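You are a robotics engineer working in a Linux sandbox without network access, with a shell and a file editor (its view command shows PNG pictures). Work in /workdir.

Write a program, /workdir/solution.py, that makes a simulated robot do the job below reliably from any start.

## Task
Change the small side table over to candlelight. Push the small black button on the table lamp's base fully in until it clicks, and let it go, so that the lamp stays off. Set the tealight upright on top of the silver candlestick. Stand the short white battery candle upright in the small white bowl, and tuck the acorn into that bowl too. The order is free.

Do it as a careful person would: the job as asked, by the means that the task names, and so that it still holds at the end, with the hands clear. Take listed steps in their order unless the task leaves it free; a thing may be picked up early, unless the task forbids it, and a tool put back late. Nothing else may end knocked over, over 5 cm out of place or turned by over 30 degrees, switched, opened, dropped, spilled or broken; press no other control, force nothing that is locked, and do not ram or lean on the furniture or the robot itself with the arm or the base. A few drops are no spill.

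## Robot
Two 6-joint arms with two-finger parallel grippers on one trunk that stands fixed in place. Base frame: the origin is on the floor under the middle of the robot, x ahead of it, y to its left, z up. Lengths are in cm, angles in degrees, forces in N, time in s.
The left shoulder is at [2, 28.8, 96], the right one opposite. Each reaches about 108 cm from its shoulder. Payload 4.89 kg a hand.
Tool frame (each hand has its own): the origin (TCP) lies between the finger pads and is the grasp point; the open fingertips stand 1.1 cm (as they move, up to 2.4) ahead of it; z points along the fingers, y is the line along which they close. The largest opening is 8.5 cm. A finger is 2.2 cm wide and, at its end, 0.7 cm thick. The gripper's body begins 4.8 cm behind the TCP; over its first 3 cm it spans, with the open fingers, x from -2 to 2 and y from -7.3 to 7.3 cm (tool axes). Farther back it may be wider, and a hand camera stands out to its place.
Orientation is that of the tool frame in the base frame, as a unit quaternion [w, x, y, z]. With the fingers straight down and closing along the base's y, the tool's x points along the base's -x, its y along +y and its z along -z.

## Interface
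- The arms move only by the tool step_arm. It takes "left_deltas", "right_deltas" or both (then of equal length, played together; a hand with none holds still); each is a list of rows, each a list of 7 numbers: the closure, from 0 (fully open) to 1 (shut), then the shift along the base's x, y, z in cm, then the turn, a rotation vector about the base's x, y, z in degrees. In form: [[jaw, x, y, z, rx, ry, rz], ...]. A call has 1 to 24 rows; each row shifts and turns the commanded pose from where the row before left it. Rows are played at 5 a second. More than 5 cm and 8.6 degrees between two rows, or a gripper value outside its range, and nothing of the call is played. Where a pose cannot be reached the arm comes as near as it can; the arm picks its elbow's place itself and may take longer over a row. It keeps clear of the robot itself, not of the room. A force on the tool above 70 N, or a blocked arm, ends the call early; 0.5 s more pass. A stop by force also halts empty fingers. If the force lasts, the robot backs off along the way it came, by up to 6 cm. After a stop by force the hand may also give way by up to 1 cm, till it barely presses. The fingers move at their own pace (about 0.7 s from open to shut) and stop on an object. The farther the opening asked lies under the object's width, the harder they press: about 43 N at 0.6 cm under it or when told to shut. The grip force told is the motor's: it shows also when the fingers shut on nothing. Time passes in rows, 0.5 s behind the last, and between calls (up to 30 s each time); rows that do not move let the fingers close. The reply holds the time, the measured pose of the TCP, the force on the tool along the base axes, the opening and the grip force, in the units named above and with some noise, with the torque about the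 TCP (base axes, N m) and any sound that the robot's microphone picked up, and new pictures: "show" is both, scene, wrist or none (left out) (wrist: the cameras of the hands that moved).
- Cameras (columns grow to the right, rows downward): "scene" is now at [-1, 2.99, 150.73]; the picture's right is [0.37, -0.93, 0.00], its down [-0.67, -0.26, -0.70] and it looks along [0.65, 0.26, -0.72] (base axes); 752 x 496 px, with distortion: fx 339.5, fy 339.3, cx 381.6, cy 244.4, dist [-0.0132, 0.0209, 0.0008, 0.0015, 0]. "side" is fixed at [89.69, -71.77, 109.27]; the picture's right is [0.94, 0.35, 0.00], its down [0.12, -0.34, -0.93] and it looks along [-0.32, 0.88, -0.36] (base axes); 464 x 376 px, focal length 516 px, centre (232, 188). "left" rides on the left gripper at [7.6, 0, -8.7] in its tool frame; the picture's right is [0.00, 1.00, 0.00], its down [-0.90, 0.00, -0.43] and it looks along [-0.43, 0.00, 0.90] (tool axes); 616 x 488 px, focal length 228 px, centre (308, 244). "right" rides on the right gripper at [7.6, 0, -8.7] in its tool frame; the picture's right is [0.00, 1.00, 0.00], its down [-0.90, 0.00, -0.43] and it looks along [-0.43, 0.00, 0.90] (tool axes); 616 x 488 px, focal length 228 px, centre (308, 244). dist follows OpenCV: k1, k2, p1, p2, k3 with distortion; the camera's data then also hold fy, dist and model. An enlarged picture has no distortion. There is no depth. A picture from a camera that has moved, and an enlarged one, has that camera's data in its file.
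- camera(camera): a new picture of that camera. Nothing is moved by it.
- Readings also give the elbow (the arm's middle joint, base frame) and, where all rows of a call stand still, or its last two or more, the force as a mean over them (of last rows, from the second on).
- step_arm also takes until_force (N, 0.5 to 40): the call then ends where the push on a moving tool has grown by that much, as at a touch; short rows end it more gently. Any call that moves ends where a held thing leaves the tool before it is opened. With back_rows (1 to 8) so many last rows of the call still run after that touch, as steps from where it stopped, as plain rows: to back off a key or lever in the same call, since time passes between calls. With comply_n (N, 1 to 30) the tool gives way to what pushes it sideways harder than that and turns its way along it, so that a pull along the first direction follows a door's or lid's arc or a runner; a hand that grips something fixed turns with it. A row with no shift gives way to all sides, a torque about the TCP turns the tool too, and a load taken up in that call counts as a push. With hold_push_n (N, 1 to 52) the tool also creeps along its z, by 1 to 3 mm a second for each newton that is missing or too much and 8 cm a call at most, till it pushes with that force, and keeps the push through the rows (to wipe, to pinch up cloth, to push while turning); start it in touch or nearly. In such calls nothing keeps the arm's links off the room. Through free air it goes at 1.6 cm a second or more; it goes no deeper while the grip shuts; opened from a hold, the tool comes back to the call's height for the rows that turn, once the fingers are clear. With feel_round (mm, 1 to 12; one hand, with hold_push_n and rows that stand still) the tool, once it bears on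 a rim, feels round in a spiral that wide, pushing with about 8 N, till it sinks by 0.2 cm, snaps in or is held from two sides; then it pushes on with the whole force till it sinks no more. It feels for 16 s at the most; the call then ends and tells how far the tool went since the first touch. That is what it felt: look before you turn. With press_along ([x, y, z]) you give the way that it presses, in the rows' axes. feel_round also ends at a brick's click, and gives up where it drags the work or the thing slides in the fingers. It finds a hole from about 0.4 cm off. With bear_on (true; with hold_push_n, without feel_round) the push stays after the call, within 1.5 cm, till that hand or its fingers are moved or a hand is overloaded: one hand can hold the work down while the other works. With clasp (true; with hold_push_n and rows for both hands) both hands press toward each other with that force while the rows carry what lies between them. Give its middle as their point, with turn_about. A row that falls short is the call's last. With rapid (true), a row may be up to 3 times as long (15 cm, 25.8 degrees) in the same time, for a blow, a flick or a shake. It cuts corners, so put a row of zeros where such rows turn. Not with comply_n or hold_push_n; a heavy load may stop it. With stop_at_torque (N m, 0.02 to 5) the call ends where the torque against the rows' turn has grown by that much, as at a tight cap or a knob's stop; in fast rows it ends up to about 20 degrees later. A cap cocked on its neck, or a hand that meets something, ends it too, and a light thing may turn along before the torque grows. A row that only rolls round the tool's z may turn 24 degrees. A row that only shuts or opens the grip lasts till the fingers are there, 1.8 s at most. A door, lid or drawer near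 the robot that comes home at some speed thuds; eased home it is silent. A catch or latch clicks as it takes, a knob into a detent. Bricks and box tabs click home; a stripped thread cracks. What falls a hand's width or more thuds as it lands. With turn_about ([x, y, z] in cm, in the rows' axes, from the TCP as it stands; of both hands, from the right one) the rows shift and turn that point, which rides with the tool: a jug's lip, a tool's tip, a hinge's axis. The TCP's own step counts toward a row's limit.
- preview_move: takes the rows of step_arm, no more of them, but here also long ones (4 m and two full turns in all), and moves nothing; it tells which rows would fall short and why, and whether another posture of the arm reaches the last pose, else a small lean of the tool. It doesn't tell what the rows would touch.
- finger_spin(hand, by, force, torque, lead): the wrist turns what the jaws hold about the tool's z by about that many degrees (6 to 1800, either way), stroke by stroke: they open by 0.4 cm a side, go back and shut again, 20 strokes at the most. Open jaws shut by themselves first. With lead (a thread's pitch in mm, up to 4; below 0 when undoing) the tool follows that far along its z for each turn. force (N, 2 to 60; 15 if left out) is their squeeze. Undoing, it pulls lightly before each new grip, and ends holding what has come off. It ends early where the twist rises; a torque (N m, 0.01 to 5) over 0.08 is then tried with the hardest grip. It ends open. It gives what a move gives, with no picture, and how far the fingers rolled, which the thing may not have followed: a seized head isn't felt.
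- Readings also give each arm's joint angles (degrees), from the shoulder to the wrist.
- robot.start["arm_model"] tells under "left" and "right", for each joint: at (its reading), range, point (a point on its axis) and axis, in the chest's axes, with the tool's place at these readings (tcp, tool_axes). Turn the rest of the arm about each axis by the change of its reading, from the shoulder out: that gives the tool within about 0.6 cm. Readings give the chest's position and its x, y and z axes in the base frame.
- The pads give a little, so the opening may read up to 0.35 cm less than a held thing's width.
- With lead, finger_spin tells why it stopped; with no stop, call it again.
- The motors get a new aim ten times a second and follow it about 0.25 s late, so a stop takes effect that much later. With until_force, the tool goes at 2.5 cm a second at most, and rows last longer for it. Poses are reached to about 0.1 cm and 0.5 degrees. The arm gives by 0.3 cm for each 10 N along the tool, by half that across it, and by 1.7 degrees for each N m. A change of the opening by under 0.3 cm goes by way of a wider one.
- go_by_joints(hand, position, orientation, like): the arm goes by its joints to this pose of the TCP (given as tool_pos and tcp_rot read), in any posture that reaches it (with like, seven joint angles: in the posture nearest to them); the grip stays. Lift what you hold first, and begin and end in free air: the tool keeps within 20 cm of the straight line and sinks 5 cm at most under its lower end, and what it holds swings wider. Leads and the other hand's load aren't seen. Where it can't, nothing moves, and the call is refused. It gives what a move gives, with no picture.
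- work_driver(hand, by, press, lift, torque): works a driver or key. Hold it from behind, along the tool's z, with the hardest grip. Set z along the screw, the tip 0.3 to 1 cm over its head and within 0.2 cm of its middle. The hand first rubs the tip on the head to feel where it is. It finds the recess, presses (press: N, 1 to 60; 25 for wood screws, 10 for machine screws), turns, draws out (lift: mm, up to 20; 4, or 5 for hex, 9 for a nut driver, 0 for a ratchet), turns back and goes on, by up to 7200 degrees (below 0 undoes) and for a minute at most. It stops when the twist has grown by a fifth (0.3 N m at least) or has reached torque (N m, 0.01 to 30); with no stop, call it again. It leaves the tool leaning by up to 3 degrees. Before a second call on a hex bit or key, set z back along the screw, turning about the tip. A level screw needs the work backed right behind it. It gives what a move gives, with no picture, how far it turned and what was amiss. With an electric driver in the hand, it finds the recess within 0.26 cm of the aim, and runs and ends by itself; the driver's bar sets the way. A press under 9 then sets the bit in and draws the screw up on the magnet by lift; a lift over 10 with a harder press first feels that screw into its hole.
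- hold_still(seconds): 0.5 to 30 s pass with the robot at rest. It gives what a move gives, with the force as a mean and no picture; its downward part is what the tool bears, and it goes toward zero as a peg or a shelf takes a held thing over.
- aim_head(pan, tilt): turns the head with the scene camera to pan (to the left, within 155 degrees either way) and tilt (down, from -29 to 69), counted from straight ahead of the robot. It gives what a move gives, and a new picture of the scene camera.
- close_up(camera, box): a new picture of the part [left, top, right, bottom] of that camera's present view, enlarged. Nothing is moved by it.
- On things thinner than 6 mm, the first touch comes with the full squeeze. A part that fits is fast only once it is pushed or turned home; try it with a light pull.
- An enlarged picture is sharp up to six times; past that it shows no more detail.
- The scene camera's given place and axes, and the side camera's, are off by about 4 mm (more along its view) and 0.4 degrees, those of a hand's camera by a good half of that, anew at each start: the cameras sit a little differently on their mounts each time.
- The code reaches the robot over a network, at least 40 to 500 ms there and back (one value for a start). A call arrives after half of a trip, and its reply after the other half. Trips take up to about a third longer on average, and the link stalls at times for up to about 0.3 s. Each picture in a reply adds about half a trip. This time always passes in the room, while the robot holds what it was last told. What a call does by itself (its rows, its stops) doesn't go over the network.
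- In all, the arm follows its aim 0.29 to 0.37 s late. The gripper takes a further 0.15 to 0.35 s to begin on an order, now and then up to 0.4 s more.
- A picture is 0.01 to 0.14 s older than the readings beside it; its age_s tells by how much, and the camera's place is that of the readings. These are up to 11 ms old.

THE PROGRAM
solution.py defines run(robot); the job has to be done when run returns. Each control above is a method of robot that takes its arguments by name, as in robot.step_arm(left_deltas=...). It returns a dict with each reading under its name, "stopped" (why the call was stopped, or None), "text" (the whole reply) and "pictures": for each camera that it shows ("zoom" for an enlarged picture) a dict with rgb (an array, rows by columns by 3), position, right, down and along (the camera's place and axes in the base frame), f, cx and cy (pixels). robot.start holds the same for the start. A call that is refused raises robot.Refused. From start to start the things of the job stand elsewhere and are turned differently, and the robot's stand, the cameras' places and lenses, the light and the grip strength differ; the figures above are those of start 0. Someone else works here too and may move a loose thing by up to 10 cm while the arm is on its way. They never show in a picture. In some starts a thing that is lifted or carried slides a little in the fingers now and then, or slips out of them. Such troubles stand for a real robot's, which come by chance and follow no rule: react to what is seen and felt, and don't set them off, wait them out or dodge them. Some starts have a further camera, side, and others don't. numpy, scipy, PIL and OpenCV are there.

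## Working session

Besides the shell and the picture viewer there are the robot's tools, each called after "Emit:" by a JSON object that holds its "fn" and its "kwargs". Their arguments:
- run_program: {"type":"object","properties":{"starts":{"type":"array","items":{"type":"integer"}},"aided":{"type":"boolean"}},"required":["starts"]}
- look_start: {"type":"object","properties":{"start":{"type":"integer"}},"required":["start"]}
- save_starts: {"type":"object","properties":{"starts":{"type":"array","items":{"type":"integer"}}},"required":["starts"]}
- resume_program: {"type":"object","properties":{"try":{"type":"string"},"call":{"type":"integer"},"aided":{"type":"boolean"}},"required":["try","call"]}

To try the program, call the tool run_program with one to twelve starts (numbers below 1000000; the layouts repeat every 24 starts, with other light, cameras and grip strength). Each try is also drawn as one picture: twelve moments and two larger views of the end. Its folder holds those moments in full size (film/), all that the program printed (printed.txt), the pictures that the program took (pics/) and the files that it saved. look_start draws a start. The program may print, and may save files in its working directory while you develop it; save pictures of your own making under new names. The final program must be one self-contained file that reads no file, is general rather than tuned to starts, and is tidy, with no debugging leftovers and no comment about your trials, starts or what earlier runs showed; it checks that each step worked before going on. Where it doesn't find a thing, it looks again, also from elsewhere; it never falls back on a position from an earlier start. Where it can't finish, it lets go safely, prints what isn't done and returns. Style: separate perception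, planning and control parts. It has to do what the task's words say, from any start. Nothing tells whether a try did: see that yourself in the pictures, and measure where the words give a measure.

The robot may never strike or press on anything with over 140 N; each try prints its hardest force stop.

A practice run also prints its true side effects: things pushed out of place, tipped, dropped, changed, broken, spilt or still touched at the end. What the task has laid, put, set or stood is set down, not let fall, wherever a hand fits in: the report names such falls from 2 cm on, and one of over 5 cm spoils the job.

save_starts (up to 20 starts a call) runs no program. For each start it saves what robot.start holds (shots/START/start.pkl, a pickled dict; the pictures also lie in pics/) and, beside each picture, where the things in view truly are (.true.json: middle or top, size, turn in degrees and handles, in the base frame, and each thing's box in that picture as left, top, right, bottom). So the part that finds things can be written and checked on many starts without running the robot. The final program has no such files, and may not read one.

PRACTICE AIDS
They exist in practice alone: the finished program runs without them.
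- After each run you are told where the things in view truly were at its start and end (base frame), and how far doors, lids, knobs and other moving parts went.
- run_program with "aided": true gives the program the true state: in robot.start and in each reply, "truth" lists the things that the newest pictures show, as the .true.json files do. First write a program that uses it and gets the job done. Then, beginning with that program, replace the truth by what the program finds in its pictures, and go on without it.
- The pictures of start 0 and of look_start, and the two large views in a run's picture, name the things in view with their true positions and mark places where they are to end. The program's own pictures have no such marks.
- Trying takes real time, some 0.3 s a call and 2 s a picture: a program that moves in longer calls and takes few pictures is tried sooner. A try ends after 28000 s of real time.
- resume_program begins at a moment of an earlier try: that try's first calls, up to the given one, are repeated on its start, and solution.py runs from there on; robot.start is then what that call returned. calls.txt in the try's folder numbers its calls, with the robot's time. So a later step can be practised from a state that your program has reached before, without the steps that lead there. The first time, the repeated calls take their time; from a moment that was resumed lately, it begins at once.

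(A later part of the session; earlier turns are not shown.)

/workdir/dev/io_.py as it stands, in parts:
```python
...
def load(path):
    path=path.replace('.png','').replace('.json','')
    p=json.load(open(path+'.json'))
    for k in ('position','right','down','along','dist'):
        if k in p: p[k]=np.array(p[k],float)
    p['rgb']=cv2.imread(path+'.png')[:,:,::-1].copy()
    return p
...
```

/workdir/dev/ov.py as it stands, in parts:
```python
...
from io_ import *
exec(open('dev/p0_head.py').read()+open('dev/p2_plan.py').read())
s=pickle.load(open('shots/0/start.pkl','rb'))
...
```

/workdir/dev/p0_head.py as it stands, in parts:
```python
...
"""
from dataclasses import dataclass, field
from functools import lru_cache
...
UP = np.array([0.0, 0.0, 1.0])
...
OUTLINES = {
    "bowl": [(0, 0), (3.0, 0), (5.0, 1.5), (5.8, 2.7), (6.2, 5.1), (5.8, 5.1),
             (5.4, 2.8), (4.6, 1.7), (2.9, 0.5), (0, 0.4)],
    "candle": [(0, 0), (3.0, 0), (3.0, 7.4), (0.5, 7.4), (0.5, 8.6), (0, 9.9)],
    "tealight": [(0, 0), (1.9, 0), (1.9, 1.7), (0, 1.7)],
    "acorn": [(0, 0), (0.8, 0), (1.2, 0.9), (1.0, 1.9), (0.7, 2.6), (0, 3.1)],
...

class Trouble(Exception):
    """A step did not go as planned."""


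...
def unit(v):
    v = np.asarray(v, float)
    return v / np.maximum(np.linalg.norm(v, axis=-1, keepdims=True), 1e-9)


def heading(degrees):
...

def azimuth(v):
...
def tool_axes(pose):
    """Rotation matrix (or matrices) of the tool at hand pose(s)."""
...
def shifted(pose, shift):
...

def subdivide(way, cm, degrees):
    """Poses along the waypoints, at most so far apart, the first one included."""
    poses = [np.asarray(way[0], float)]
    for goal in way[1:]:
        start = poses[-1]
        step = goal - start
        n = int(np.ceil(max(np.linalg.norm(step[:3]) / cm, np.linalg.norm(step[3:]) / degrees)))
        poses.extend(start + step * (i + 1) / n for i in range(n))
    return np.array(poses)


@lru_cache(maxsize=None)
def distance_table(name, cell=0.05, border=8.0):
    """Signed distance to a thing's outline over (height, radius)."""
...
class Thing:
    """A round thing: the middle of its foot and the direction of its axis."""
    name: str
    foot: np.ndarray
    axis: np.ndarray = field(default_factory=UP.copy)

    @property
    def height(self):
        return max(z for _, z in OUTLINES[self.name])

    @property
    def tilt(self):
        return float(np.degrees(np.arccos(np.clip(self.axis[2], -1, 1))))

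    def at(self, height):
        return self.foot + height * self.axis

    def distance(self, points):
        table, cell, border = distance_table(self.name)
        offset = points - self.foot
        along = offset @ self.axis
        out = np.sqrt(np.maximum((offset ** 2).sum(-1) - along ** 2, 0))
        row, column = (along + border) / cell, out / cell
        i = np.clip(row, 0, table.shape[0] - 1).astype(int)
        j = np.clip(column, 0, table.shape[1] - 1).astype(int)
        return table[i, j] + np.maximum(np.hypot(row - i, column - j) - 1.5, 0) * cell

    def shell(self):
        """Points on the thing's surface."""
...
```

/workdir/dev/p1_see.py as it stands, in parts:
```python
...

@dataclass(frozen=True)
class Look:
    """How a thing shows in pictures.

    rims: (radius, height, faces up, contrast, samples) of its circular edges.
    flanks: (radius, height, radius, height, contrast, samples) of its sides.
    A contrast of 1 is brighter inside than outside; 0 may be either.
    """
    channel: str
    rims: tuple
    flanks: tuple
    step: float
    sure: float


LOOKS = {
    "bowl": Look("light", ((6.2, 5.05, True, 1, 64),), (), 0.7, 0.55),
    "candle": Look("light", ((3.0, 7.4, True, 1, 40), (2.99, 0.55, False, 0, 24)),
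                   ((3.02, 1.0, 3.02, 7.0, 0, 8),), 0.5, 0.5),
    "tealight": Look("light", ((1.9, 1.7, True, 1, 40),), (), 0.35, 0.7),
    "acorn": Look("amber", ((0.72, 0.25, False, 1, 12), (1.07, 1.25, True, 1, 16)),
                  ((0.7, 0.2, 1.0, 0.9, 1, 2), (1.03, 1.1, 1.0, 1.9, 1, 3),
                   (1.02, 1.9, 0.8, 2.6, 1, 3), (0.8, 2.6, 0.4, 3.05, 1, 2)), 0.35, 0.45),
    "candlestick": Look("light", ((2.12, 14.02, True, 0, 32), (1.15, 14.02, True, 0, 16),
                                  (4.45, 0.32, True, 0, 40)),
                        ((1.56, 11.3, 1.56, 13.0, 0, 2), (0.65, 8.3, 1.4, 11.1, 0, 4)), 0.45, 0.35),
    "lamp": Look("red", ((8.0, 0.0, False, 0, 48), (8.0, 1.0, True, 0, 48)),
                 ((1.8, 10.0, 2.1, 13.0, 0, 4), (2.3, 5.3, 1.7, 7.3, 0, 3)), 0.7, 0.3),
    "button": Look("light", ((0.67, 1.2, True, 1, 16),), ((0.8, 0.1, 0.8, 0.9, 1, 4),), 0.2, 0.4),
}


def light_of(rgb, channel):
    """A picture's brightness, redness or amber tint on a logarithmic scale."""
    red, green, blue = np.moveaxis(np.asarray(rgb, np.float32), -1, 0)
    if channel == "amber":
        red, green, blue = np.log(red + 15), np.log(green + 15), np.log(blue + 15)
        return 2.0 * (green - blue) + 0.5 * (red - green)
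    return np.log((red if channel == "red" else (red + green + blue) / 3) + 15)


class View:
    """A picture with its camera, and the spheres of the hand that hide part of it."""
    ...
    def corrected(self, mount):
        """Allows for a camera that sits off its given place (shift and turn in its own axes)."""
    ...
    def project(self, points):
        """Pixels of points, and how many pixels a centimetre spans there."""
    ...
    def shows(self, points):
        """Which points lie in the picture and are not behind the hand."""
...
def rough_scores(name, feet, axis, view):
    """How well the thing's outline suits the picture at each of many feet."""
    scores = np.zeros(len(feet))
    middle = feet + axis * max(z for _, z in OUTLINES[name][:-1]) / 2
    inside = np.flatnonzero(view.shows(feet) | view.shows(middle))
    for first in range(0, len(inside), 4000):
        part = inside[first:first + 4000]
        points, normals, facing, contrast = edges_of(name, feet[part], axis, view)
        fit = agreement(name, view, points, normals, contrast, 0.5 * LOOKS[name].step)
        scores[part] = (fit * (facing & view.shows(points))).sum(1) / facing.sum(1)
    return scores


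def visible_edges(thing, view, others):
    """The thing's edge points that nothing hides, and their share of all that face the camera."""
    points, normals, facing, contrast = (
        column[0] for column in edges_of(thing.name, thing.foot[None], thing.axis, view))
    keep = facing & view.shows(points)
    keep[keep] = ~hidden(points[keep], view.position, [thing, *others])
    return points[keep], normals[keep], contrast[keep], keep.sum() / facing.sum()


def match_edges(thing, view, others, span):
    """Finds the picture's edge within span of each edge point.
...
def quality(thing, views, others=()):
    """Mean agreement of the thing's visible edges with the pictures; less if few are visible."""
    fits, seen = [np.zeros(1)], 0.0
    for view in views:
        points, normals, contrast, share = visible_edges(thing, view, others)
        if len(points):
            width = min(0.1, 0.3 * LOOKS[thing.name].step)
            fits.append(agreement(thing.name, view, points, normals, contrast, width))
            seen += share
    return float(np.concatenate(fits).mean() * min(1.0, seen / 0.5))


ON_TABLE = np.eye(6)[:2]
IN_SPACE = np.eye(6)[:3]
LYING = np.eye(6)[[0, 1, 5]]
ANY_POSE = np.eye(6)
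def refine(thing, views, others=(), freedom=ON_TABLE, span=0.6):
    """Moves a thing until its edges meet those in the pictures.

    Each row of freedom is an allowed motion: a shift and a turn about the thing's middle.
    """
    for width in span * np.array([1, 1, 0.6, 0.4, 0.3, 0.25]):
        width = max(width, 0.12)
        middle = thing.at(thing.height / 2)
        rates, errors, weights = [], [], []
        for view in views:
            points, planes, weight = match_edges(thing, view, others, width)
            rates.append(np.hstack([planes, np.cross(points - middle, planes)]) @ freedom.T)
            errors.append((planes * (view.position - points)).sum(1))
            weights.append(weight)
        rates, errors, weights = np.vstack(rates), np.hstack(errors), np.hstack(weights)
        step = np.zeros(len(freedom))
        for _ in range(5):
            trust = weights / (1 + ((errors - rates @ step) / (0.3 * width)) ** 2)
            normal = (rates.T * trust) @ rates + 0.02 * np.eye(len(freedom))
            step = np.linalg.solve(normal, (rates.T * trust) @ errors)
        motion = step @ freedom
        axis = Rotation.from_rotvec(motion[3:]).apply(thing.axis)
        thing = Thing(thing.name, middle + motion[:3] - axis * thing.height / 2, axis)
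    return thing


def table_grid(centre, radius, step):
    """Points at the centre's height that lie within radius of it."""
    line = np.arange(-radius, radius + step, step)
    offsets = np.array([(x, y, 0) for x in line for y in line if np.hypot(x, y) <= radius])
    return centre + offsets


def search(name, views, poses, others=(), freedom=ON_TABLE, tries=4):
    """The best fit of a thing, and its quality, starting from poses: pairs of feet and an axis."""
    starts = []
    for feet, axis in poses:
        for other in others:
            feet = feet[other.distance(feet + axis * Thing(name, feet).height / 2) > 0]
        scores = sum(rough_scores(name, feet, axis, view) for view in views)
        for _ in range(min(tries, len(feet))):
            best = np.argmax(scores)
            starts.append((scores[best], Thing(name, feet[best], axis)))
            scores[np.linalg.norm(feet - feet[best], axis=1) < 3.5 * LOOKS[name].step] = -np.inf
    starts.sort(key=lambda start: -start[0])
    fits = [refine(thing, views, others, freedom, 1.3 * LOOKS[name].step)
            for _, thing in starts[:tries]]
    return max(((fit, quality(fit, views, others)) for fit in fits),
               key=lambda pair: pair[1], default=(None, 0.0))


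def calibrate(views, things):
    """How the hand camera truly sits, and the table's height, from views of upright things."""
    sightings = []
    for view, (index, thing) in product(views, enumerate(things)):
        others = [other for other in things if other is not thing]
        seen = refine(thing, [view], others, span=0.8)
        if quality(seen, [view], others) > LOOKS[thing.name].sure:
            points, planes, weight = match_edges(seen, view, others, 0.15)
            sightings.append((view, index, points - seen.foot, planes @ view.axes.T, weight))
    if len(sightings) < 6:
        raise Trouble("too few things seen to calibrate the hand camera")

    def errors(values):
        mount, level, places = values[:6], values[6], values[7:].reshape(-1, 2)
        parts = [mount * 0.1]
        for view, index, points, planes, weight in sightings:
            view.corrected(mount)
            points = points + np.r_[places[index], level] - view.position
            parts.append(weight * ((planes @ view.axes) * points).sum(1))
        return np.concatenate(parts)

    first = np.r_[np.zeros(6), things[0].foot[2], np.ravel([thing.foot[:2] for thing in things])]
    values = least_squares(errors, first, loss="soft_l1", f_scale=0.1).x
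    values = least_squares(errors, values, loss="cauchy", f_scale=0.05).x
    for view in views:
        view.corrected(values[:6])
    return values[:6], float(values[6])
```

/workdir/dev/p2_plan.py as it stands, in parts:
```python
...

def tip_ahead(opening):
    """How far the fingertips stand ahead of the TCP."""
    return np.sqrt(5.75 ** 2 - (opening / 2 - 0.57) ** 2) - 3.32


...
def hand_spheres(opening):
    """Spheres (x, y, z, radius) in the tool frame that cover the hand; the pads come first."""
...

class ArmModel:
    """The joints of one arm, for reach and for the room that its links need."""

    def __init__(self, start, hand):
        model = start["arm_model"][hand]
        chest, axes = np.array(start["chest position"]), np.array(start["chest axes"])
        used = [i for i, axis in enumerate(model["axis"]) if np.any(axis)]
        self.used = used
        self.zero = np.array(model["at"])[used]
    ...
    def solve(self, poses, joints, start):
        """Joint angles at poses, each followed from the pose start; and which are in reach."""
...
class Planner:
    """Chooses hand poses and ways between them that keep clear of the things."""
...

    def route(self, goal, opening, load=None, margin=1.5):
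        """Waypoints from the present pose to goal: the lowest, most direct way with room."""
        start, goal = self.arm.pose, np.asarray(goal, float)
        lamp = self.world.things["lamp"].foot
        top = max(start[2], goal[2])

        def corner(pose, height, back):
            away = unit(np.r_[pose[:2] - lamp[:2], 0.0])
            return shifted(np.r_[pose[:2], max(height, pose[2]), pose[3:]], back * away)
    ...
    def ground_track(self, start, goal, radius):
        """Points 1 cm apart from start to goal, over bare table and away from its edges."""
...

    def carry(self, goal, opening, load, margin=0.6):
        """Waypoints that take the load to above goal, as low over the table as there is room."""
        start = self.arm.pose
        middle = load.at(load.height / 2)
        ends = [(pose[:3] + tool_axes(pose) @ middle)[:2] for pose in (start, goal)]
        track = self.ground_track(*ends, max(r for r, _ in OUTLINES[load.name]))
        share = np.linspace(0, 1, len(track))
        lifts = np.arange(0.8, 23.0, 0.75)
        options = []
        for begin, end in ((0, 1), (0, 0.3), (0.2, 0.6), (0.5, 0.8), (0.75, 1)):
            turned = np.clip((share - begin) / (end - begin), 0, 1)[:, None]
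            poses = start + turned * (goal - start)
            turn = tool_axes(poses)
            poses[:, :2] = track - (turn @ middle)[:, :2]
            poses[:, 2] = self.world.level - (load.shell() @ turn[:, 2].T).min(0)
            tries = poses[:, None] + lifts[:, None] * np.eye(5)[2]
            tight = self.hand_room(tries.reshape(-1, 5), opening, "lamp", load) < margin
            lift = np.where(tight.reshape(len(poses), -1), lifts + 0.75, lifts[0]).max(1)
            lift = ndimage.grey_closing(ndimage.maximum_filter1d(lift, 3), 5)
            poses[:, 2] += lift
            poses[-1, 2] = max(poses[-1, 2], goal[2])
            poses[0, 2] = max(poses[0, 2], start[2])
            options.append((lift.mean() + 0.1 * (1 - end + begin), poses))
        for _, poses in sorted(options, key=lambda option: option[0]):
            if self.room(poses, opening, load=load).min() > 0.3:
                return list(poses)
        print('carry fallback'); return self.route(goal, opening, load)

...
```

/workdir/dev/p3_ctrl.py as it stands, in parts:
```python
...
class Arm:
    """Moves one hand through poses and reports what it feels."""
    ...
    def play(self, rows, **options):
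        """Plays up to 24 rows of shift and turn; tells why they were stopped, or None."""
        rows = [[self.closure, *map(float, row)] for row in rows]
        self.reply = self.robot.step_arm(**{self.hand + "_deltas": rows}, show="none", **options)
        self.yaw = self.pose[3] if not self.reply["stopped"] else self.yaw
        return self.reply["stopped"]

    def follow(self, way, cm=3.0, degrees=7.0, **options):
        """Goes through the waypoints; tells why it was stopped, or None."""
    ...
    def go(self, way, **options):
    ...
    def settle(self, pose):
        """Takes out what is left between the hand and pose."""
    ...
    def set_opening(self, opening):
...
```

```bash
cd /workdir/dev; python3 - <<'EOF'
import re
h=open('p0_head.py').read(); s=open('p1_see.py').read(); p=open('p2_plan.py').read(); c=open('p3_ctrl.py').read()
# ---- head
a=p.index('def tip_ahead'); b=p.index('class ArmModel')
hand=p[a:b]; p=p[:a]+p[b:]
h=h.replace('''def subdivide(way''','''def turn_between(a, b):
    return abs((a - b + 180) % 360 - 180)


def poses_with(point, places, turns):
    """Hand poses that bring a point of the tool frame to each place, at each yaw and lean."""
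    poses = np.array([[*place, *turn] for place, turn in product(places, turns)], float)
    poses[:, :3] -= tool_axes(poses) @ point
    return poses


def subdivide(way''')
h=h.replace('''@lru_cache(maxsize=None)
def distance_table''','''def table_grid(centre, radius, step):
    """Points at the centre's height that lie within radius of it."""
    line = np.arange(-radius, radius + step, step)
    x, y = np.meshgrid(line, line)
    near = np.hypot(x, y) <= radius
    return centre + np.column_stack([x[near], y[near], np.zeros(near.sum())])


'''+hand+'''@lru_cache(maxsize=None)
def distance_table''')
h=h.replace('''    @property
    def tilt(self):''','''    @property
    def radius(self):
        return max(r for r, _ in OUTLINES[self.name])

    @property
    def middle(self):
        return self.at(self.height / 2)

    @property
    def tilt(self):''')
h=h.replace('''    def distance(self, points):''','''    def seen_from(self, position, axes):
        """The thing in the frame of a tool at this position, with these axes."""
        return Thing(self.name, (self.foot - position) @ axes, self.axis @ axes)

    def carried_to(self, position, axes):
        """A thing given in the tool frame, when the tool is there."""
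        return Thing(self.name, position + axes @ self.foot, axes @ self.axis)

    def distance(self, points):''')
a=h.index('@dataclass\nclass World')
h=h[:a]+'''@dataclass
class World:
    """What is known of the table: its height and the things on it."""
    level: float = None
    things: dict = field(default_factory=dict)
    button: Thing = None
    borders: np.ndarray = None

    @property
    def centre(self):
        return np.r_[np.mean([thing.foot[:2] for thing in self.things.values()], 0), self.level]

    def others(self, *names):
        return [thing for name, thing in self.things.items() if name not in names]

    def toward_lamp(self, point):
        return azimuth(self.things["lamp"].foot - point)

    def mark_table(self):
        """Takes the ground between the things' feet as the part known to be table."""
        ring = heading(np.arange(0.0, 360.0, 30.0))
        feet = [thing.foot + OUTLINES[name][1][0] * ring for name, thing in self.things.items()]
        self.borders = ConvexHull(np.vstack(feet)[:, :2]).equations

    def inland(self, points):
        """How far points lie inside the known table."""
        return -(points[..., :2] @ self.borders[:, :2].T + self.borders[:, 2]).max(-1)

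    def in_place(self, name):
        """Whether a thing is where the job wants it."""
        thing, support = self.things.get(name), self.things.get(SUPPORTS[name])
        if thing is None or support is None:
            return False
        offset = thing.middle - support.foot
        out, up = np.linalg.norm(offset[:2]), offset[2]
        if name == "acorn":
            return out < 5.0 and up < 4.6
        if name == "candle":
            return out < 1.2 and up < 6.0 and thing.tilt < 6
        return out < 0.6 and up > support.height and thing.tilt < 6
'''
h=h.replace('''

class Trouble''','''
# What goes where, in the order of the work.
SUPPORTS = {"candle": "bowl", "acorn": "bowl", "tealight": "candlestick"}
BOWL_FLOOR = 0.4


class Trouble''')
open('p0_head.py','w').write(h)
# ---- see
a=s.index('def table_grid'); b=s.index('def search'); s=s[:a]+s[b:]
s=s.replace('(), 0.7, 0.55)','(), 0.7, 0.75)').replace('0, 8),), 0.5, 0.5)','0, 8),), 0.5, 0.65)').replace('(), 0.35, 0.7)','(), 0.35, 0.8)').replace('0.35, 0.45),','0.35, 0.68),').replace('0.45, 0.35),','0.45, 0.55),').replace('0.7, 0.3),','0.7, 0.6),').replace('0.2, 0.4),','0.2, 0.55),')
s=s.replace('''    A contrast of 1 is brighter inside than outside; 0 may be either.
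''','''    A contrast of 1 is brighter inside than outside; 0 may be either.
    step: the spacing of a search. sure: the quality from which a find is believed.
''')
s=s.replace("return float(np.concatenate(fits).mean() * min(1.0, seen / 0.5))","return float(np.concatenate(fits).mean() * min(1.0, seen / 0.5))")
s=s.replace("keep.sum() / facing.sum()","keep.sum() / max(facing.sum(), 1)").replace(".sum(1) / facing.sum(1)",".sum(1) / (facing.sum(1) + 1)")
s=s.replace("        middle = thing.at(thing.height / 2)\n","        middle = thing.middle\n")
a=s.index('def calibrate')
s=s[:a]+'''def confirm(thing, views, others):
    """The thing as the views show it at about its known place, or None."""
    seen = refine(thing, views, others, ON_TABLE if thing.tilt < 1 else LYING, 0.5)
    fit = quality(seen, views, others)
    if thing.name == "candle":
        free = refine(seen, views, others, ANY_POSE)
        free_fit = quality(free, views, others)
        if free.axis @ seen.axis < np.cos(np.radians(5)) and free_fit > fit:
            seen, fit = free, free_fit
    return seen if fit > LOOKS[thing.name].sure - 0.15 else None


def find(name, views, poses, others, freedom=ON_TABLE, tries=4):
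    """The thing as the views surely show it near one of the poses, or None."""
    thing, fit = search(name, views, poses, others, freedom, tries)
    return thing if fit > LOOKS[name].sure else None


def around(thing, radius):
    """Poses of a thing that is shifted on its support by up to radius."""
    return [(table_grid(thing.foot, radius, LOOKS[thing.name].step), thing.axis)]


def calibrate(views, things):
    """How the hand camera truly sits, and the table's height, from views of upright things."""
    sightings = []
    for view, (index, thing) in product(views, enumerate(things)):
        others = [other for other in things if other is not thing]
        seen = find(thing.name, [view], around(thing, 3.0), others, tries=2)
        if seen is not None:
            points, planes, weight = match_edges(seen, view, others, 0.2)
            sightings.append((view, index, points - seen.foot, planes @ view.axes.T, weight))
    if len(sightings) < 5:
        raise Trouble("too few things seen to calibrate the hand camera")

    def errors(values):
        mount, level, places = values[:6], values[6], values[7:].reshape(-1, 2)
        parts = [mount * 0.1]
        for view, index, points, planes, weight in sightings:
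            view.corrected(mount)
            points = points + np.r_[places[index], level] - view.position
            parts.append(weight * ((planes @ view.axes) * points).sum(1))
        return np.concatenate(parts)

    first = np.r_[np.zeros(6), things[0].foot[2], np.ravel([thing.foot[:2] for thing in things])]
    values = least_squares(errors, first, loss="soft_l1", f_scale=0.1).x
    values = least_squares(errors, values, loss="cauchy", f_scale=0.05).x
    for view in views:
        view.corrected(values[:6])
    return values[:6], float(values[6])


class Eyes:
    """Takes pictures and keeps what is known of the world up to date."""

    NAMES = ("bowl", "lamp", "candlestick", "candle", "tealight", "acorn")
    BUTTON_FOOT = 2.7

    def __init__(self, robot, arm, world):
        self.robot, self.arm, self.world = robot, arm, world
        self.lens = View(robot.start["pictures"][arm.hand])
        self.offset = (self.lens.position - arm.position) @ arm.axes
        self.facing = self.lens.axes @ arm.axes
        self.mount = None

    def enlarged(self, camera, view, centre, radius):
        pixel, scale = view.project(centre)
        half = np.clip(scale * radius / view.size[1], 1 / 12, 1 / 2) * view.size
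        pixel = np.clip(pixel, half, view.size - half)
        box = [int(edge) for edge in np.r_[pixel - half, pixel + half]]
        return self.robot.close_up(camera=camera, box=box)["pictures"]["zoom"]

    def hand_view(self, centre=None, radius=None):
        """A view from the hand camera; with a centre, enlarged to so far round it."""
        arm = self.arm
        if centre is None:
            picture = self.robot.camera(camera=arm.hand)["pictures"][arm.hand]
        else:
            self.lens.position = arm.position + arm.axes @ self.offset
            self.lens.axes = self.facing @ arm.axes.T
            picture = self.enlarged(arm.hand, self.lens, centre, radius)
        spheres = hand_spheres(round(arm.opening, 1))[0][:-2].copy()
        spheres[:, :3] = arm.position + spheres[:, :3] @ arm.axes.T
        view = View(picture, spheres)
        return view if self.mount is None else view.corrected(self.mount)

    def find_table(self):
        """Finds the table and roughly what stands on it, with the head camera."""
        for pan, tilt in ((5, 50), (-10, 42), (30, 45), (-40, 45), (5, 30)):
            view = View(self.robot.aim_head(pan=pan, tilt=tilt)["pictures"]["scene"])
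            along = view.axes[2]
            centres = [view.position + along * (level - view.position[2]) / along[2]
                       for level in range(42, 86, 6)]
            poses = [(table_grid(centre, 45.0, 1.0), UP) for centre in centres]
            bowl = find("bowl", [view], poses, (), IN_SPACE, tries=8)
            if bowl is None:
                continue
            views = [View(self.enlarged("scene", view, bowl.foot, 27.0))]
            bowl = refine(bowl, views, (), IN_SPACE, 1.0)
            things = {"bowl": bowl}
            for name in self.NAMES[1:]:
                poses = [(table_grid(bowl.foot, 36.0, LOOKS[name].step), UP)]
                thing = find(name, views, poses, list(things.values()))
                if thing is not None:
                    things[name] = thing
            if "lamp" in things and len(things) > 3:
                self.world.level, self.world.things = bowl.foot[2], things
                return
        raise Trouble("the table with the lamp and the bowl was not found")

    def resting_poses(self, name):
        """The ways in which a thing may be at rest, likely ones first, with their freedoms."""
        world, step = self.world, LOOKS[name].step
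        known = world.things.get(name)
        if known is not None:
            yield around(known, 2.5), ON_TABLE if known.tilt < 1 else LYING
        support = world.things.get(SUPPORTS.get(name))
        poses = [(table_grid(world.centre, 30.0, step), UP)]
        if support is not None:
            height = {"candle": BOWL_FLOOR, "acorn": 1.6, "tealight": support.height}[name]
            poses.append((table_grid(support.at(height), support.radius - 1.0, step), UP))
        yield poses, ON_TABLE

    def map_table(self, views, names):
        """Locates the named things in views from several sides; gives those not seen."""
        world = self.world
        if self.mount is None:
            self.mount, world.level = calibrate(views, world.others("lamp", "acorn"))
            for thing in world.things.values():
                thing.foot[2] = world.level
        missing = []
        for name in names:
            others = world.others(name, *missing)
            finds = (find(name, views, poses, others, freedom)
                     for poses, freedom in self.resting_poses(name))
            thing = next((thing for thing in finds if thing is not None), None)
            if thing is None:
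                missing.append(name)
            else:
                world.things[name] = thing
        return missing

    def find_button(self, views):
        lamp = self.world.things["lamp"]
        feet = table_grid(lamp.at(self.BUTTON_FOOT), lamp.radius - 1.0, LOOKS["button"].step)
        feet = feet[np.linalg.norm(feet[:, :2] - lamp.foot[:2], axis=1) > 3.5]
        return find("button", views, [(feet, UP)], self.world.others("lamp"))

    def check(self, view, focus, held=None):
        """Compares the known things with a view; tells whether one has moved.

        Those in focus have to be seen, and are measured anew.
        """
        moved = False
        for name, thing in list(self.world.things.items()):
            others = self.world.others(name) + ([held] if held else [])
            if name not in focus and visible_edges(thing, view, others)[3] < 0.7:
                continue
            seen = confirm(thing, [view], others) or find(name, [view], around(thing, 13.0), others)
            if seen is None and name in focus:
                raise Trouble(f"the {name} is not to be seen where it was")
            shift = 0.0 if seen is None else np.linalg.norm(seen.shell() - thing.shell(), axis=1).max()
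            if shift > (0.25 if name in focus else 1.0):
                self.world.things[name] = seen
                moved |= shift > 0.7
        return moved

    def measure_load(self, view, load):
        """How a held thing has slid and tipped between the pads, if the view shows it."""
        position, axes = self.arm.position, self.arm.axes
        freedom = np.eye(6)[[0, 2, 4]] @ np.kron(np.eye(2), axes.T)
        seen = refine(load.carried_to(position, axes), [view], (), freedom, 1.2)
        if quality(seen, [view]) < LOOKS[load.name].sure - 0.1:
            return load
        return seen.seen_from(position, axes)

    def shade_brightness(self):
        """How bright the inside of the lamp's shade is, seen from the head."""
        view = View(self.robot.camera(camera="scene")["pictures"]["scene"])
        lamp = self.world.things["lamp"]
        far_side = heading(azimuth(lamp.foot - view.position) + np.arange(-40.0, 41.0, 5.0))
        points = np.vstack([lamp.at(height) + 19.0 * far_side for height in (50, 53, 56)])
        pixels = view.project(points[view.shows(points)])[0].astype(int)
        if len(pixels) == 0:
            raise Trouble("the lamp's shade is out of sight")
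        return float(np.median(view.rgb[pixels[:, 1], pixels[:, 0]].mean(1)))
'''
open('p1_see.py','w').write(s)
open('p2_plan.py','w').write(p)
EOF
grep -n "class Planner" -A3 p2_plan.py; sed -n 1,10p p2_plan.py
```

```text
63:class Planner:
64-    """Chooses hand poses and ways between them that keep clear of the things."""
65-
66-    LAMP_MARGIN = 1.0

# ---------------------------------------------------------------------------
# Planning
# ---------------------------------------------------------------------------

class ArmModel:
    """The joints of one arm, for reach and for the room that its links need."""

    def __init__(self, start, hand):
        model = start["arm_model"][hand]
```

```bash
cd /workdir/dev; python3 - <<'EOF'
p=open('p2_plan.py').read()
a=p.index('class Planner:')
ways=p[p.index('    def route('):p.index('    def carry(')]
p=p[:a].replace('''class ArmModel:''','''@dataclass(frozen=True)
class Grip:
    """How a thing is handled.

    width: the fingers' gap on it. opening, release: their gap to take it and to let it go.
    lean: the hand's best lean. hover: how far over its goal it is brought before it is lowered.
    """
    width: float
    opening: float
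    release: float
    lean: float
    hover: float


GRIPS = {
    "candle": Grip(6.0, 8.5, 7.2, 20.0, 6.3),
    "acorn": Grip(2.3, 4.5, 2.9, -9.0, 5.0),
    "tealight": Grip(3.8, 5.8, 5.8, 36.0, 1.8),
}
LEANS = (-60.0, -52.0, -45.0, -36.0, -28.0, -20.0, -9.0, 0.0, 10.0, 20.0, 28.0, 36.0, 45.0)
YAWS = np.arange(-170.0, 171.0, 10.0)
APPROACH = 7.0


class ArmModel:''')+'''class Planner:
    """Chooses hand poses and ways between them that keep clear of the things."""

    LAMP_MARGIN = 1.0

    def __init__(self, model, world, arm):
        self.model, self.world, self.arm = model, world, arm

    # Room

    def gaps(self, points, radii, skip=()):
        """Least distance from spheres to the things, for each pose."""
        gap = np.full(len(points), 20.0)
        for thing in self.world.others(*skip):
            gap = np.minimum(gap, (thing.distance(points) - radii).min(1))
        return gap

    def hand_room(self, poses, opening, skip=(), load=None):
        """Room round the hand and its load; the pads may come near the table."""
        poses = np.atleast_2d(poses)
        spheres, pads = hand_spheres(round(float(opening), 1))
        turn = tool_axes(poses).transpose(0, 2, 1)
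        points = poses[:, None, :3] + spheres[:, :3] @ turn
        radii = spheres[:, 3]
        room = np.minimum(self.gaps(points, radii, skip),
                          (points[:, pads:, 2] - radii[pads:]).min(1) - self.world.level)
        if load is not None:
            points = poses[:, None, :3] + load.shell() @ turn
            room = np.minimum(room, self.gaps(points, 0.0, skip))
        return room

    def arm_room(self, poses):
        """Room round forearm and wrist; negative where the pose is out of reach."""
        poses = np.atleast_2d(poses)
        joints, reached = self.model.solve(poses, self.arm.joints, self.arm.pose)
        points, radii = self.model.spheres(joints)
        room = np.minimum(self.gaps(points, radii) - self.LAMP_MARGIN,
                          (points[..., 2] - radii).min(1) - self.world.level - 4.0)
        return np.where(reached, room, -10.0)

    def room(self, poses, opening, load=None):
        return np.minimum(self.hand_room(poses, opening, load=load), self.arm_room(poses))

    def choose(self, poses, costs, opening, rise=0.0, skip=(), enough=1.5):
        """The pose with the best mix of room and cost, also on the way down to it; and its merit."""
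        lifts = np.linspace(0, rise, 1 + int(np.ceil(rise / 2.5)))[:, None] * np.eye(5)[2]
        room = np.min([self.hand_room(poses + lift, opening, skip) for lift in lifts], 0)
        for lift in lifts[[0, -1]]:
            free = room > 0.1
            if free.any():
                room[free] = np.minimum(room[free], self.arm_room(poses[free] + lift))
        if room.max() <= 0.1:
            raise Trouble("there is no room for the hand")
        merit = np.where(room > 0.1, np.minimum(room, enough) / enough - costs, -np.inf)
        return poses[np.argmax(merit)], merit.max()

    # Ways

'''+ways+'''    def carry(self, goal, opening, load):
        """Waypoints that take the load to goal, as low over the table as there is room.

        Over other things it keeps high enough to clear them even if it slides in the fingers.
        """
        start = self.arm.pose
        ends = [(pose[:3] + tool_axes(pose) @ load.middle)[:2] for pose in (start, goal)]
        track = self.ground_track(*ends, load.radius)
        share = np.linspace(0, 1, len(track))
        lifts = np.arange(1.2, 23.0, 0.5)
        options = []
        for begin, end in ((0, 1), (0, 0.3), (0.2, 0.6), (0.5, 0.8), (0.75, 1)):
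            turned = np.clip((share - begin) / (end - begin), 0, 1)[:, None]
            poses = start + turned * (goal - start)
            turn = tool_axes(poses)
            poses[:, :2] = track - (turn @ load.middle)[:, :2]
            poses[:, 2] = self.world.level - (load.shell() @ turn[:, 2].T).min(0)
            tries = poses[:, None] + lifts[:, None] * np.eye(5)[2]
            tight = self.hand_room(tries.reshape(-1, 5), opening, ["lamp"], load) < 0.7
            lift = np.where(tight.reshape(len(poses), -1), lifts + 1.2, lifts[0]).max(1)
            lift[[0, -1]] = np.maximum(lift[[0, -1]], [start[2], goal[2]] - poses[[0, -1], 2])
            lift = ndimage.grey_closing(ndimage.maximum_filter1d(lift, 3), 5)
            poses[:, 2] += lift
            options.append((lift.mean() + 0.1 * (1 - end + begin), poses))
        for _, poses in sorted(options, key=lambda option: option[0]):
            if self.room(poses, opening, load).min() > 0.3:
                return [*poses, goal]
        return self.route(goal, opening, load)

    # Poses

    def viewpoint(self, sight, focus, yaw, lean, distance):
        """A pose near this yaw and lean from which the camera, at sight in the tool, sees focus."""
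        turns = list(product(yaw + np.array([0, -10, 10]), lean + np.array([0, -5, 5])))
        away = -heading(self.world.toward_lamp(focus))
        places = [focus + back * away for back in (0, 4, 8, 12)]
        poses = poses_with(sight + distance * np.array([-0.2, 0, 0.98]), places, turns)
        return self.choose(poses, 0.01 * np.arange(len(poses)), 8.5, enough=3.0)[0]

    def grips(self, thing):
        """Groups of poses that grip a thing across its axis; within a group it is held alike."""
        if thing.tilt < 12 or thing.tilt > 168:
            groups = [YAWS]
        else:
            groups = [[(azimuth(thing.axis) + turn) % 360 - 180] for turn in (0, 180)]
        for yaws, lean in product(groups, LEANS):
            turns = [(yaw, lean) for yaw in yaws]
            if thing.name == "candle":
                yield poses_with(np.zeros(3), [thing.at(6.0)], turns)
            else:
                sine = np.sin(np.radians(lean))
                low = thing.shell()[:, 2].min() + 0.35 + 1.1 * abs(sine)
                tip = [0, 0, tip_ahead(GRIPS[thing.name].width)]
                poses = poses_with(tip, [np.r_[thing.middle[:2], low]], turns)
                poses[:, :3] += np.clip(2.5 * sine, -0.76, 0.76) * heading(poses[:, 3])
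                yield poses

    def facing_costs(self, poses):
        """Favours poses whose wrist leans away from the lamp."""
        lamp = self.world.toward_lamp(poses[:, :3].mean(0))
        return turn_between(poses[:, 3], lamp - 180 * (poses[:, 4] < 0)) / 400

    def tuck(self, load, candle_foot):
        """Poses that hold the acorn all round the candle, with costs that favour a wide gap."""
        bowl = self.world.things["bowl"]
        poses = poses_with(load.middle, [np.zeros(3)], [(yaw, GRIPS["acorn"].lean) for yaw in YAWS])
        places = candle_foot + 4.3 * heading(YAWS)
        places[:, 2] = bowl.foot[2] + 3.2
        poses[:, :3] += places
        out = np.linalg.norm(places[:, :2] - bowl.foot[:2], axis=1)
        slant = 1 - abs(tool_axes(poses[0]) @ load.axis)[2]
        return poses, 3.0 * (out - out.min()) + 2.0 * slant + self.facing_costs(poses)

    def gap_side(self):
        """The side of the bowl from which the acorn is best tucked in."""
        bowl, acorn = self.world.things["bowl"], self.world.things.get("acorn")
        poses, costs = self.tuck(Thing("acorn", 2.6 * UP, -UP), bowl.foot)
        if acorn is not None:
            costs += turn_between(poses[:, 3], azimuth(acorn.foot - bowl.foot)) / 150
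        pose, _ = self.choose(poses, costs, 3.0, 8.0, ("bowl", "candle", "acorn"), enough=3.0)
        return heading(pose[3])

    def final_poses(self, load):
        """Poses that hold the load where the job wants it, with costs."""
        world = self.world
        support = world.things[SUPPORTS[load.name]]
        if load.name == "acorn" and world.in_place("candle"):
            return self.tuck(load, world.things["candle"].foot)
        foot = support.at(support.height if load.name == "tealight" else BOWL_FLOOR)
        if load.name == "candle":
            foot = foot - 0.55 * self.gap_side()
        lean = np.degrees(np.arctan2(-load.axis[0], -load.axis[2]))
        if abs(lean) > 62:
            raise Trouble(f"the {load.name} cannot be stood up from this grip")
        poses = poses_with(load.foot, [foot], [(yaw, lean) for yaw in YAWS])
        return poses, self.facing_costs(poses)

    def free_spots(self, name, near):
        """Bare places on the table, clear of its edges and of the other things."""
        spots = table_grid(self.world.centre, 30.0, 1.5)
        gap = self.gaps(spots[:, None] + np.array([0.5, 4.5])[:, None] * UP, 0.0, [name])
        merit = (np.minimum(gap, 9.0) + np.minimum(self.world.inland(spots), 6.0)
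                 - 0.05 * np.linalg.norm(spots[:, :2] - near[:2], axis=1))
        merit[(gap < 5.5) | (self.world.inland(spots) < 2.0)] = -np.inf
        chosen = []
        while len(chosen) < 3 and merit.max() > -np.inf:
            chosen.append(spots[np.argmax(merit)])
            merit[np.linalg.norm(spots - chosen[-1], axis=1) < 3.5] = -np.inf
        if not chosen:
            raise Trouble("there is no free place on the table")
        return chosen

    def table_poses(self, load):
        """Poses that put the load on the bare table, with costs.

        It is stood up if the grip allows, and else laid with its top away from the lamp.
        """
        spots = self.free_spots(load.name, self.arm.position)
        upright = np.degrees(np.arctan2(-load.axis[0], -load.axis[2]))
        leans = (upright + np.array([0, 90, -90]) + 180) % 360 - 180
        if abs(leans).min() > 62:
            raise Trouble(f"the {load.name} cannot be put down from this grip")
        poses = poses_with(load.middle, spots, list(product(YAWS, leans[abs(leans) <= 62])))
        turn = tool_axes(poses)
        poses[:, 2] = self.world.level - (load.shell() @ turn[:, 2].T).min(0)
        axes = turn @ load.axis
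        handy = -heading(self.world.toward_lamp(spots[0]) - 40)
        return poses, np.where(axes[:, 2] > 0.9, self.facing_costs(poses), 3.0 - axes @ handy)

    def put_down(self, load, final, yaw=None):
        """The best pose to let the load go, at its goal or on the table; and its merit."""
        poses, costs = (self.final_poses if final else self.table_poses)(load)
        if yaw is not None:
            costs = costs + abs(poses[:, 3] - yaw) / 60
        grip = GRIPS[load.name]
        skip = ("acorn", "bowl", "candle") if final and load.name == "acorn" else (load.name,)
        return self.choose(poses, costs, grip.release, grip.hover if final else 3.0, skip)

    def pick_up(self, thing):
        """The best pose to grip a thing, and whether that grip takes it straight to its goal."""
        grip = GRIPS[thing.name]
        for final in (True, False):
            plans = []
            for poses in self.grips(thing):
                try:
                    load = thing.seen_from(poses[0, :3], tool_axes(poses[0]))
                    self.choose(poses, 0.0, grip.opening, APPROACH, [thing.name])
                    goal, merit = self.put_down(load, final)
                    costs = abs(poses[:, 3] - goal[3]) / 400 + abs(poses[:, 4] - grip.lean) / 50
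                    pose, more = self.choose(poses, costs, grip.opening, APPROACH, [thing.name])
                except Trouble:
                    continue
                plans.append((merit + more, pose))
            if plans:
                return max(plans, key=lambda plan: plan[0])[1], final
        raise Trouble(f"there is no way to grip the {thing.name}")

    def button_pose(self):
        """The pose at which the corner of the shut fingers meets the top of the button."""
        button = self.world.button
        poses = poses_with([1.0, 0, 2.4], [button.at(button.height)],
                           list(product(np.arange(-175.0, 176.0, 5.0), (35.0, 40.0, 45.0))))
        costs = self.facing_costs(poses) + poses[:, 4] / 200
        pose, _ = self.choose(poses + [0, 0, 1.5, 0, 0], costs, 0.0, 1.5, enough=3.0)
        return shifted(pose, -1.5 * UP)
'''
open('p2_plan.py','w').write(p)
c=open('p3_ctrl.py').read()
c=c.replace('self.yaw = self.pose[3] if not self.reply["stopped"] else self.yaw','self.yaw = self.pose[3]')
c=c.replace('''    @property
    def force(self):
        return np.array(self.reply[self.hand + "_ft_force"], float)

''','')
open('p3_ctrl.py','w').write(c)
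EOF
cat > p4_task.py <<'EOF'


# ---------------------------------------------------------------------------
# The job
# ---------------------------------------------------------------------------

class Job:
    """Carries out the steps with the right arm and checks each of them."""

    PARKED = np.array([30.0, 28.0, 92.0, 0.0, 0.0])
    # Views of the table: yaw from the lamp's direction, lean and the camera's distance.
    SURVEYS = (((0, 30, 32), (-40, 12, 27), (-80, 25, 32), (-160, -22, 27)),
               ((-150, -10, 34), (-100, 5, 36), (-50, 35, 36), (15, 15, 30)))
    GOALS = {"candle": "the candle does not stand in the bowl",
             "acorn": "the acorn is not in the bowl",
             "tealight": "the tealight does not stand on the candlestick"}

    def __init__(self, robot):
        self.robot = robot
        self.arm = Arm(robot, "right")
        self.home = self.arm.pose
        self.world = World()
        self.eyes = Eyes(robot, self.arm, self.world)
        self.planner = Planner(ArmModel(robot.start, "right"), self.world, self.arm)
        self.load = None
        self.lamp_off = False

    def travel(self, pose, margin=1.5):
        self.arm.go(self.planner.route(pose, self.arm.opening, margin=margin))

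    # Looking

    def view_of(self, focus, yaw, lean, distance, radius):
        self.travel(self.planner.viewpoint(self.eyes.offset, focus, yaw, lean, distance), 2.5)
        if self.arm.opening < 8.0:
            self.arm.set_opening(8.5)
        return self.eyes.hand_view(focus, radius)

    def view_into_bowl(self):
        """A view straight down into the gap between candle and bowl, where the acorn belongs."""
        bowl, acorn = self.world.things["bowl"], self.world.things["acorn"]
        yaw = azimuth(acorn.foot - bowl.foot)
        return self.view_of(acorn.middle, yaw, -12, 22, 11)

    def survey(self):
        """Looks at the table from several sides, and from others for what is not seen."""
        world, missing = self.world, self.eyes.NAMES
        for bearings in self.SURVEYS:
            focus, views = world.centre + 3 * UP, []
            for turn, lean, distance in bearings:
                with suppress(Trouble):
                    yaw = world.toward_lamp(focus) + turn
                    views.append(self.view_of(focus, yaw, lean, distance, 0.6 * distance))
            if world.in_place("acorn"):
                views.append(self.view_into_bowl())
            if not views:
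                continue
            missing = self.eyes.map_table(views, missing)
            world.button = self.eyes.find_button(views) or world.button
            if not missing and world.button is not None:
                break
        for name in set(missing) & set(SUPPORTS):
            world.things.pop(name, None)

    # Moving a thing

    def pick(self, name):
        """Grips a thing; tells whether the grip will take it straight to its goal."""
        arm, grip = self.arm, GRIPS[name]
        for _ in range(5):
            foot = self.world.things[name].foot
            pose, final = self.planner.pick_up(self.world.things[name])
            self.travel(shifted(pose, APPROACH * UP))
            arm.set_opening(grip.opening)
            if self.eyes.check(self.eyes.hand_view(), [name]):
                continue
            pose = shifted(pose, self.world.things[name].foot - foot)
            blocked = arm.follow([pose], cm=1.0, until_force=5)
            if not blocked and not self.eyes.check(self.eyes.hand_view(), [name]):
                break
            arm.go([shifted(arm.pose, (pose[2] + APPROACH - arm.position[2]) * UP)])
        else:
            raise Trouble(f"the hand did not get round the {name}")
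        arm.settle(pose)
        arm.set_opening(0.0)
        load = self.world.things.pop(name).seen_from(arm.position, arm.axes)
        axis = unit(load.axis * [1, 0, 1])
        self.load = Thing(name, load.middle * [1, 0, 1] - axis * load.height / 2, axis)
        self.check_grip()
        return final

    def holds_load(self):
        return abs(self.arm.opening - GRIPS[self.load.name].width) < 0.7

    def check_grip(self):
        if not self.holds_load():
            raise Trouble(f"the {self.load.name} is not in the fingers")

    def look_with_load(self, final):
        """Measures the load and its goal anew; tells whether something has moved."""
        name, view = self.load.name, self.eyes.hand_view()
        if name == "candle":
            self.load = self.eyes.measure_load(view, self.load)
        focus = [SUPPORTS[name]] if final else []
        if final and name == "acorn" and self.world.in_place("candle"):
            focus.append("candle")
        return self.eyes.check(view, focus, self.load.carried_to(self.arm.position, self.arm.axes))

    def lower(self, goal):
        """Lowers the load until it bears on something; tells whether that is at its goal."""
        arm, near = self.arm, shifted(goal, 1.5 * UP)
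        arm.settle(np.r_[goal[:2], arm.position[2], goal[3:]])
        touched = arm.follow([near], cm=1.0, until_force=4)
        if not touched:
            touched = arm.follow([shifted(goal, -0.8 * UP)], cm=0.2, until_force=2.5)
        self.check_grip()
        return bool(touched) and arm.position[2] < goal[2] + 1.8

    def put(self, final):
        """Carries the load to its goal or to a free place on the table, and sets it down."""
        arm, name = self.arm, self.load.name
        hover = (GRIPS[name].hover if final else 2.0) * UP
        goal, _ = self.planner.put_down(self.load, final)
        for _ in range(4):
            arm.go(self.planner.carry(shifted(goal, hover), arm.opening, self.load), cm=1.2)
            self.check_grip()
            moved = self.look_with_load(final)
            before, (goal, _) = goal, self.planner.put_down(self.load, final, goal[3])
            if moved or np.linalg.norm(goal[:2] - before[:2]) > 1.5:
                continue
            if self.lower(goal):
                break
            arm.go([shifted(goal, hover)], cm=1.0)
        else:
            raise Trouble(f"the {name} did not come to rest")
        self.release(hover)

    def release(self, rise):
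        arm, load = self.arm, self.load
        self.world.things[load.name] = load.carried_to(arm.position, arm.axes)
        self.load = None
        arm.set_opening(GRIPS[load.name].release)
        arm.go([shifted(arm.pose, rise)], cm=1.0)

    def check_placed(self, name):
        """Looks at a thing that has been let go on its support."""
        support, thing = self.world.things[SUPPORTS[name]], self.world.things[name]
        if name == "acorn":
            self.eyes.check(self.view_into_bowl(), [support.name, name])
        else:
            height = support.height if name == "tealight" else BOWL_FLOOR
            self.world.things[name] = Thing(name, np.r_[thing.foot[:2], support.at(height)[2]])
            self.eyes.check(self.eyes.hand_view(), [support.name, name])

    def let_go(self):
        """Sets down what is held; what has left the fingers is taken to be below them."""
        arm, load = self.arm, self.load
        if load is not None and self.holds_load():
            with suppress(Trouble):
                self.put(final=False)
        if self.load is None:
            return
        if self.holds_load():
            lowest = load.carried_to(arm.position, arm.axes).shell()[:, 2].min()
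            arm.follow([shifted(arm.pose, (self.world.level - lowest - 0.5) * UP)],
                       cm=0.4, until_force=3)
        self.release(np.zeros(3))
        place = self.world.things[load.name].middle
        self.world.things[load.name] = Thing(load.name, np.r_[place[:2], self.world.level])
        arm.follow([shifted(arm.pose, max(self.world.level + 14 - arm.position[2], 0) * UP)])

    def bring_to_place(self, name):
        for _ in range(6):
            if name not in self.world.things or self.world.in_place(name):
                return
            try:
                final = self.pick(name)
                self.put(final)
                if final:
                    self.check_placed(name)
            except (Trouble, self.robot.Refused) as trouble:
                print(f"Trouble with the {name}: {trouble}")
                self.let_go()
                self.survey()

    # The lamp

    def press_button(self):
        """Pushes the button to its stop in one stroke and lets it go."""
        arm, world = self.arm, self.world
        pose = self.planner.button_pose()
        back = -7.0 * tool_axes(pose)[:, 2]
        self.travel(shifted(pose, 1.5 * UP + back))
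        arm.set_opening(0.0)
        seen = self.eyes.find_button([self.eyes.hand_view(world.button.foot, 9.0)])
        if seen is None:
            raise Trouble("the button is not to be seen")
        if np.linalg.norm(seen.foot - world.button.foot) > 0.4:
            pose, world.button = shifted(pose, seen.foot - world.button.foot), seen
        above = shifted(pose, 1.5 * UP)
        if not arm.follow([above], cm=1.0, until_force=5):
            arm.settle(above)
            arm.follow([shifted(pose, 0.7 * UP)], cm=0.4, until_force=5)
            arm.follow([shifted(pose, -1.0 * UP)], cm=0.1, until_force=7)
        arm.go([shifted(arm.pose, 1.8 * UP), shifted(above, back)], cm=1.0)

    def switch_off(self):
        brightest = self.eyes.shade_brightness()
        for _ in range(4):
            try:
                if self.world.button is None:
                    raise Trouble("the button was not found")
                self.press_button()
            except (Trouble, self.robot.Refused) as trouble:
                print(f"Trouble with the lamp: {trouble}")
                self.survey()
            brightness = self.eyes.shade_brightness()
            brightest = max(brightest, brightness)
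            self.lamp_off = brightness < 0.8 * brightest
            if self.lamp_off:
                return

    # The whole

    def work(self):
        """Moves the things while the lamp still lights the table, then switches it off."""
        Arm(self.robot, "left").go([self.PARKED])
        self.eyes.find_table()
        self.survey()
        self.world.mark_table()
        for _ in range(2):
            for name in SUPPORTS:
                self.bring_to_place(name)
            self.survey()
            if all(self.world.in_place(name) for name in SUPPORTS if name in self.world.things):
                break
        self.switch_off()

    def withdraw(self):
        if self.world.things:
            self.let_go()
            self.travel(self.home, 2.5)

    def not_done(self):
        undone = [text for name, text in self.GOALS.items() if not self.world.in_place(name)]
        return undone + ([] if self.lamp_off else ["the lamp is not off"])


def run(robot):
    job = Job(robot)
    for stage in (job.work, job.withdraw):
        try:
            stage()
        except (Trouble, robot.Refused) as trouble:
            print(f"Stopped: {trouble}")
    undone = job.not_done()
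    print("Not done: " + "; ".join(undone) if undone else "The job is done.")
EOF
sed -i 's/^from dataclasses import/from contextlib import suppress\nfrom dataclasses import/' p0_head.py
cat > tail_dev.py <<'EOF'


import pickle, time, traceback
_run = run
class _Rec:
    def __init__(s, r): s.r, s.log, s.start, s.Refused = r, [], r.start, r.Refused
    def __getattr__(s, k):
        def f(**kw):
            rep = getattr(s.r, k)(**kw); s.log.append((k, kw, rep)); return rep
        return f
def run(robot):
    rec = _Rec(robot); tr = []
    def wrap(cls, n):
        f = getattr(cls, n)
        def g(self, *a, **k):
            t = time.process_time(); i = len(rec.log)
            try: r = f(self, *a, **k); return r
            except Exception as e: r = repr(e); raise
            finally: tr.append(f'{i}-{len(rec.log)} {n} {[x for x in a if isinstance(x,(str,list,bool))][-1:] if n!="map_table" else ""} -> {str(r)[:150]} cpu {time.process_time()-t:.1f}')
        setattr(cls, n, g)
    for n in ('survey', 'pick', 'put', 'lower', 'check_placed', 'let_go', 'press_button'): wrap(Job, n)
    for n in ('check', 'map_table', 'shade_brightness', 'find_table'): wrap(Eyes, n)
    for n in ('pick_up',): wrap(Planner, n)
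    np.set_printoptions(suppress=True, precision=2)
    try: _run(rec)
    except Exception: traceback.print_exc()
    finally:
        pickle.dump((robot.start, rec.log), open('rec.pkl', 'wb')); open('trace.txt', 'w').write('\n'.join(tr) + '\n')
EOF
cat > build.sh <<'EOF'
#!/bin/bash
cd /workdir/dev; cat p0_head.py p1_see.py p2_plan.py p3_ctrl.py p4_task.py "$@" > ../solution.py; python3 -m py_compile ../solution.py && wc -l ../solution.py
EOF
chmod +x build.sh; ./build.sh tail_dev.py; cat off.py
```

```text
1438 ../solution.py
import sys; sys.path.insert(0,'dev')
from io_ import *
exec(open('dev/p0_head.py').read()+open('dev/p2_plan.py').read())
np.set_printoptions(suppress=True,linewidth=200,precision=1)
N={'small bowl':'bowl','short battery candle':'candle','tealight':'tealight','acorn':'acorn','candlestick':'candlestick','table lamp':'lamp'}
def setup(i):
    s=pickle.load(open(f'shots/{i}/start.pkl','rb')); T=truth(i)
    w=World(61.,{v:Thing(v,np.r_[T[k]['centre'][:2],61.]) for k,v in N.items()},np.array(T['table lamp switch']['handles'][0])); w.mark_table()
    class A: pass
    a=A(); a.pose=np.r_[s['right_tool_pos'],0,0.]; a.joints=s['right_joint angles']
    return Planner(ArmModel(s,'right'),w,a),w,a
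if __name__=='__main__':
    pl,w,a=setup(0)
    for n in ('candle','acorn','tealight'): w.things.pop(n)
    yaws=np.arange(30,160,10); print(yaws)
    for l in (20,25,30,35,40,45):
        poses=np.array([[0,0,0,y,l] for y in yaws],float)
        poses[:,:3]=w.button-tool_axes(poses)@[0.9,0,2.4]+[0,0,1.5]
        print(l,pl.hand_room(poses,0),pl.arm_room(poses))
    print('stick'); yaws=np.arange(-10,120,10); print(yaws)
    for l in (20,25,30,35,40,45):
        poses=np.array([[64,10.5,79,y,l] for y in yaws],float)
        print(l,pl.hand_room(poses,5),pl.arm_room(poses))
    print('stick top cam'); yaws=np.arange(-170,-60,10); print(yaws)
    for l in (-25,-30,-35,-40):
        poses=np.array([[64,10.5,79,y,l] for y in yaws],float)
        print(l,pl.hand_room(poses,5),pl.arm_room(poses))
```

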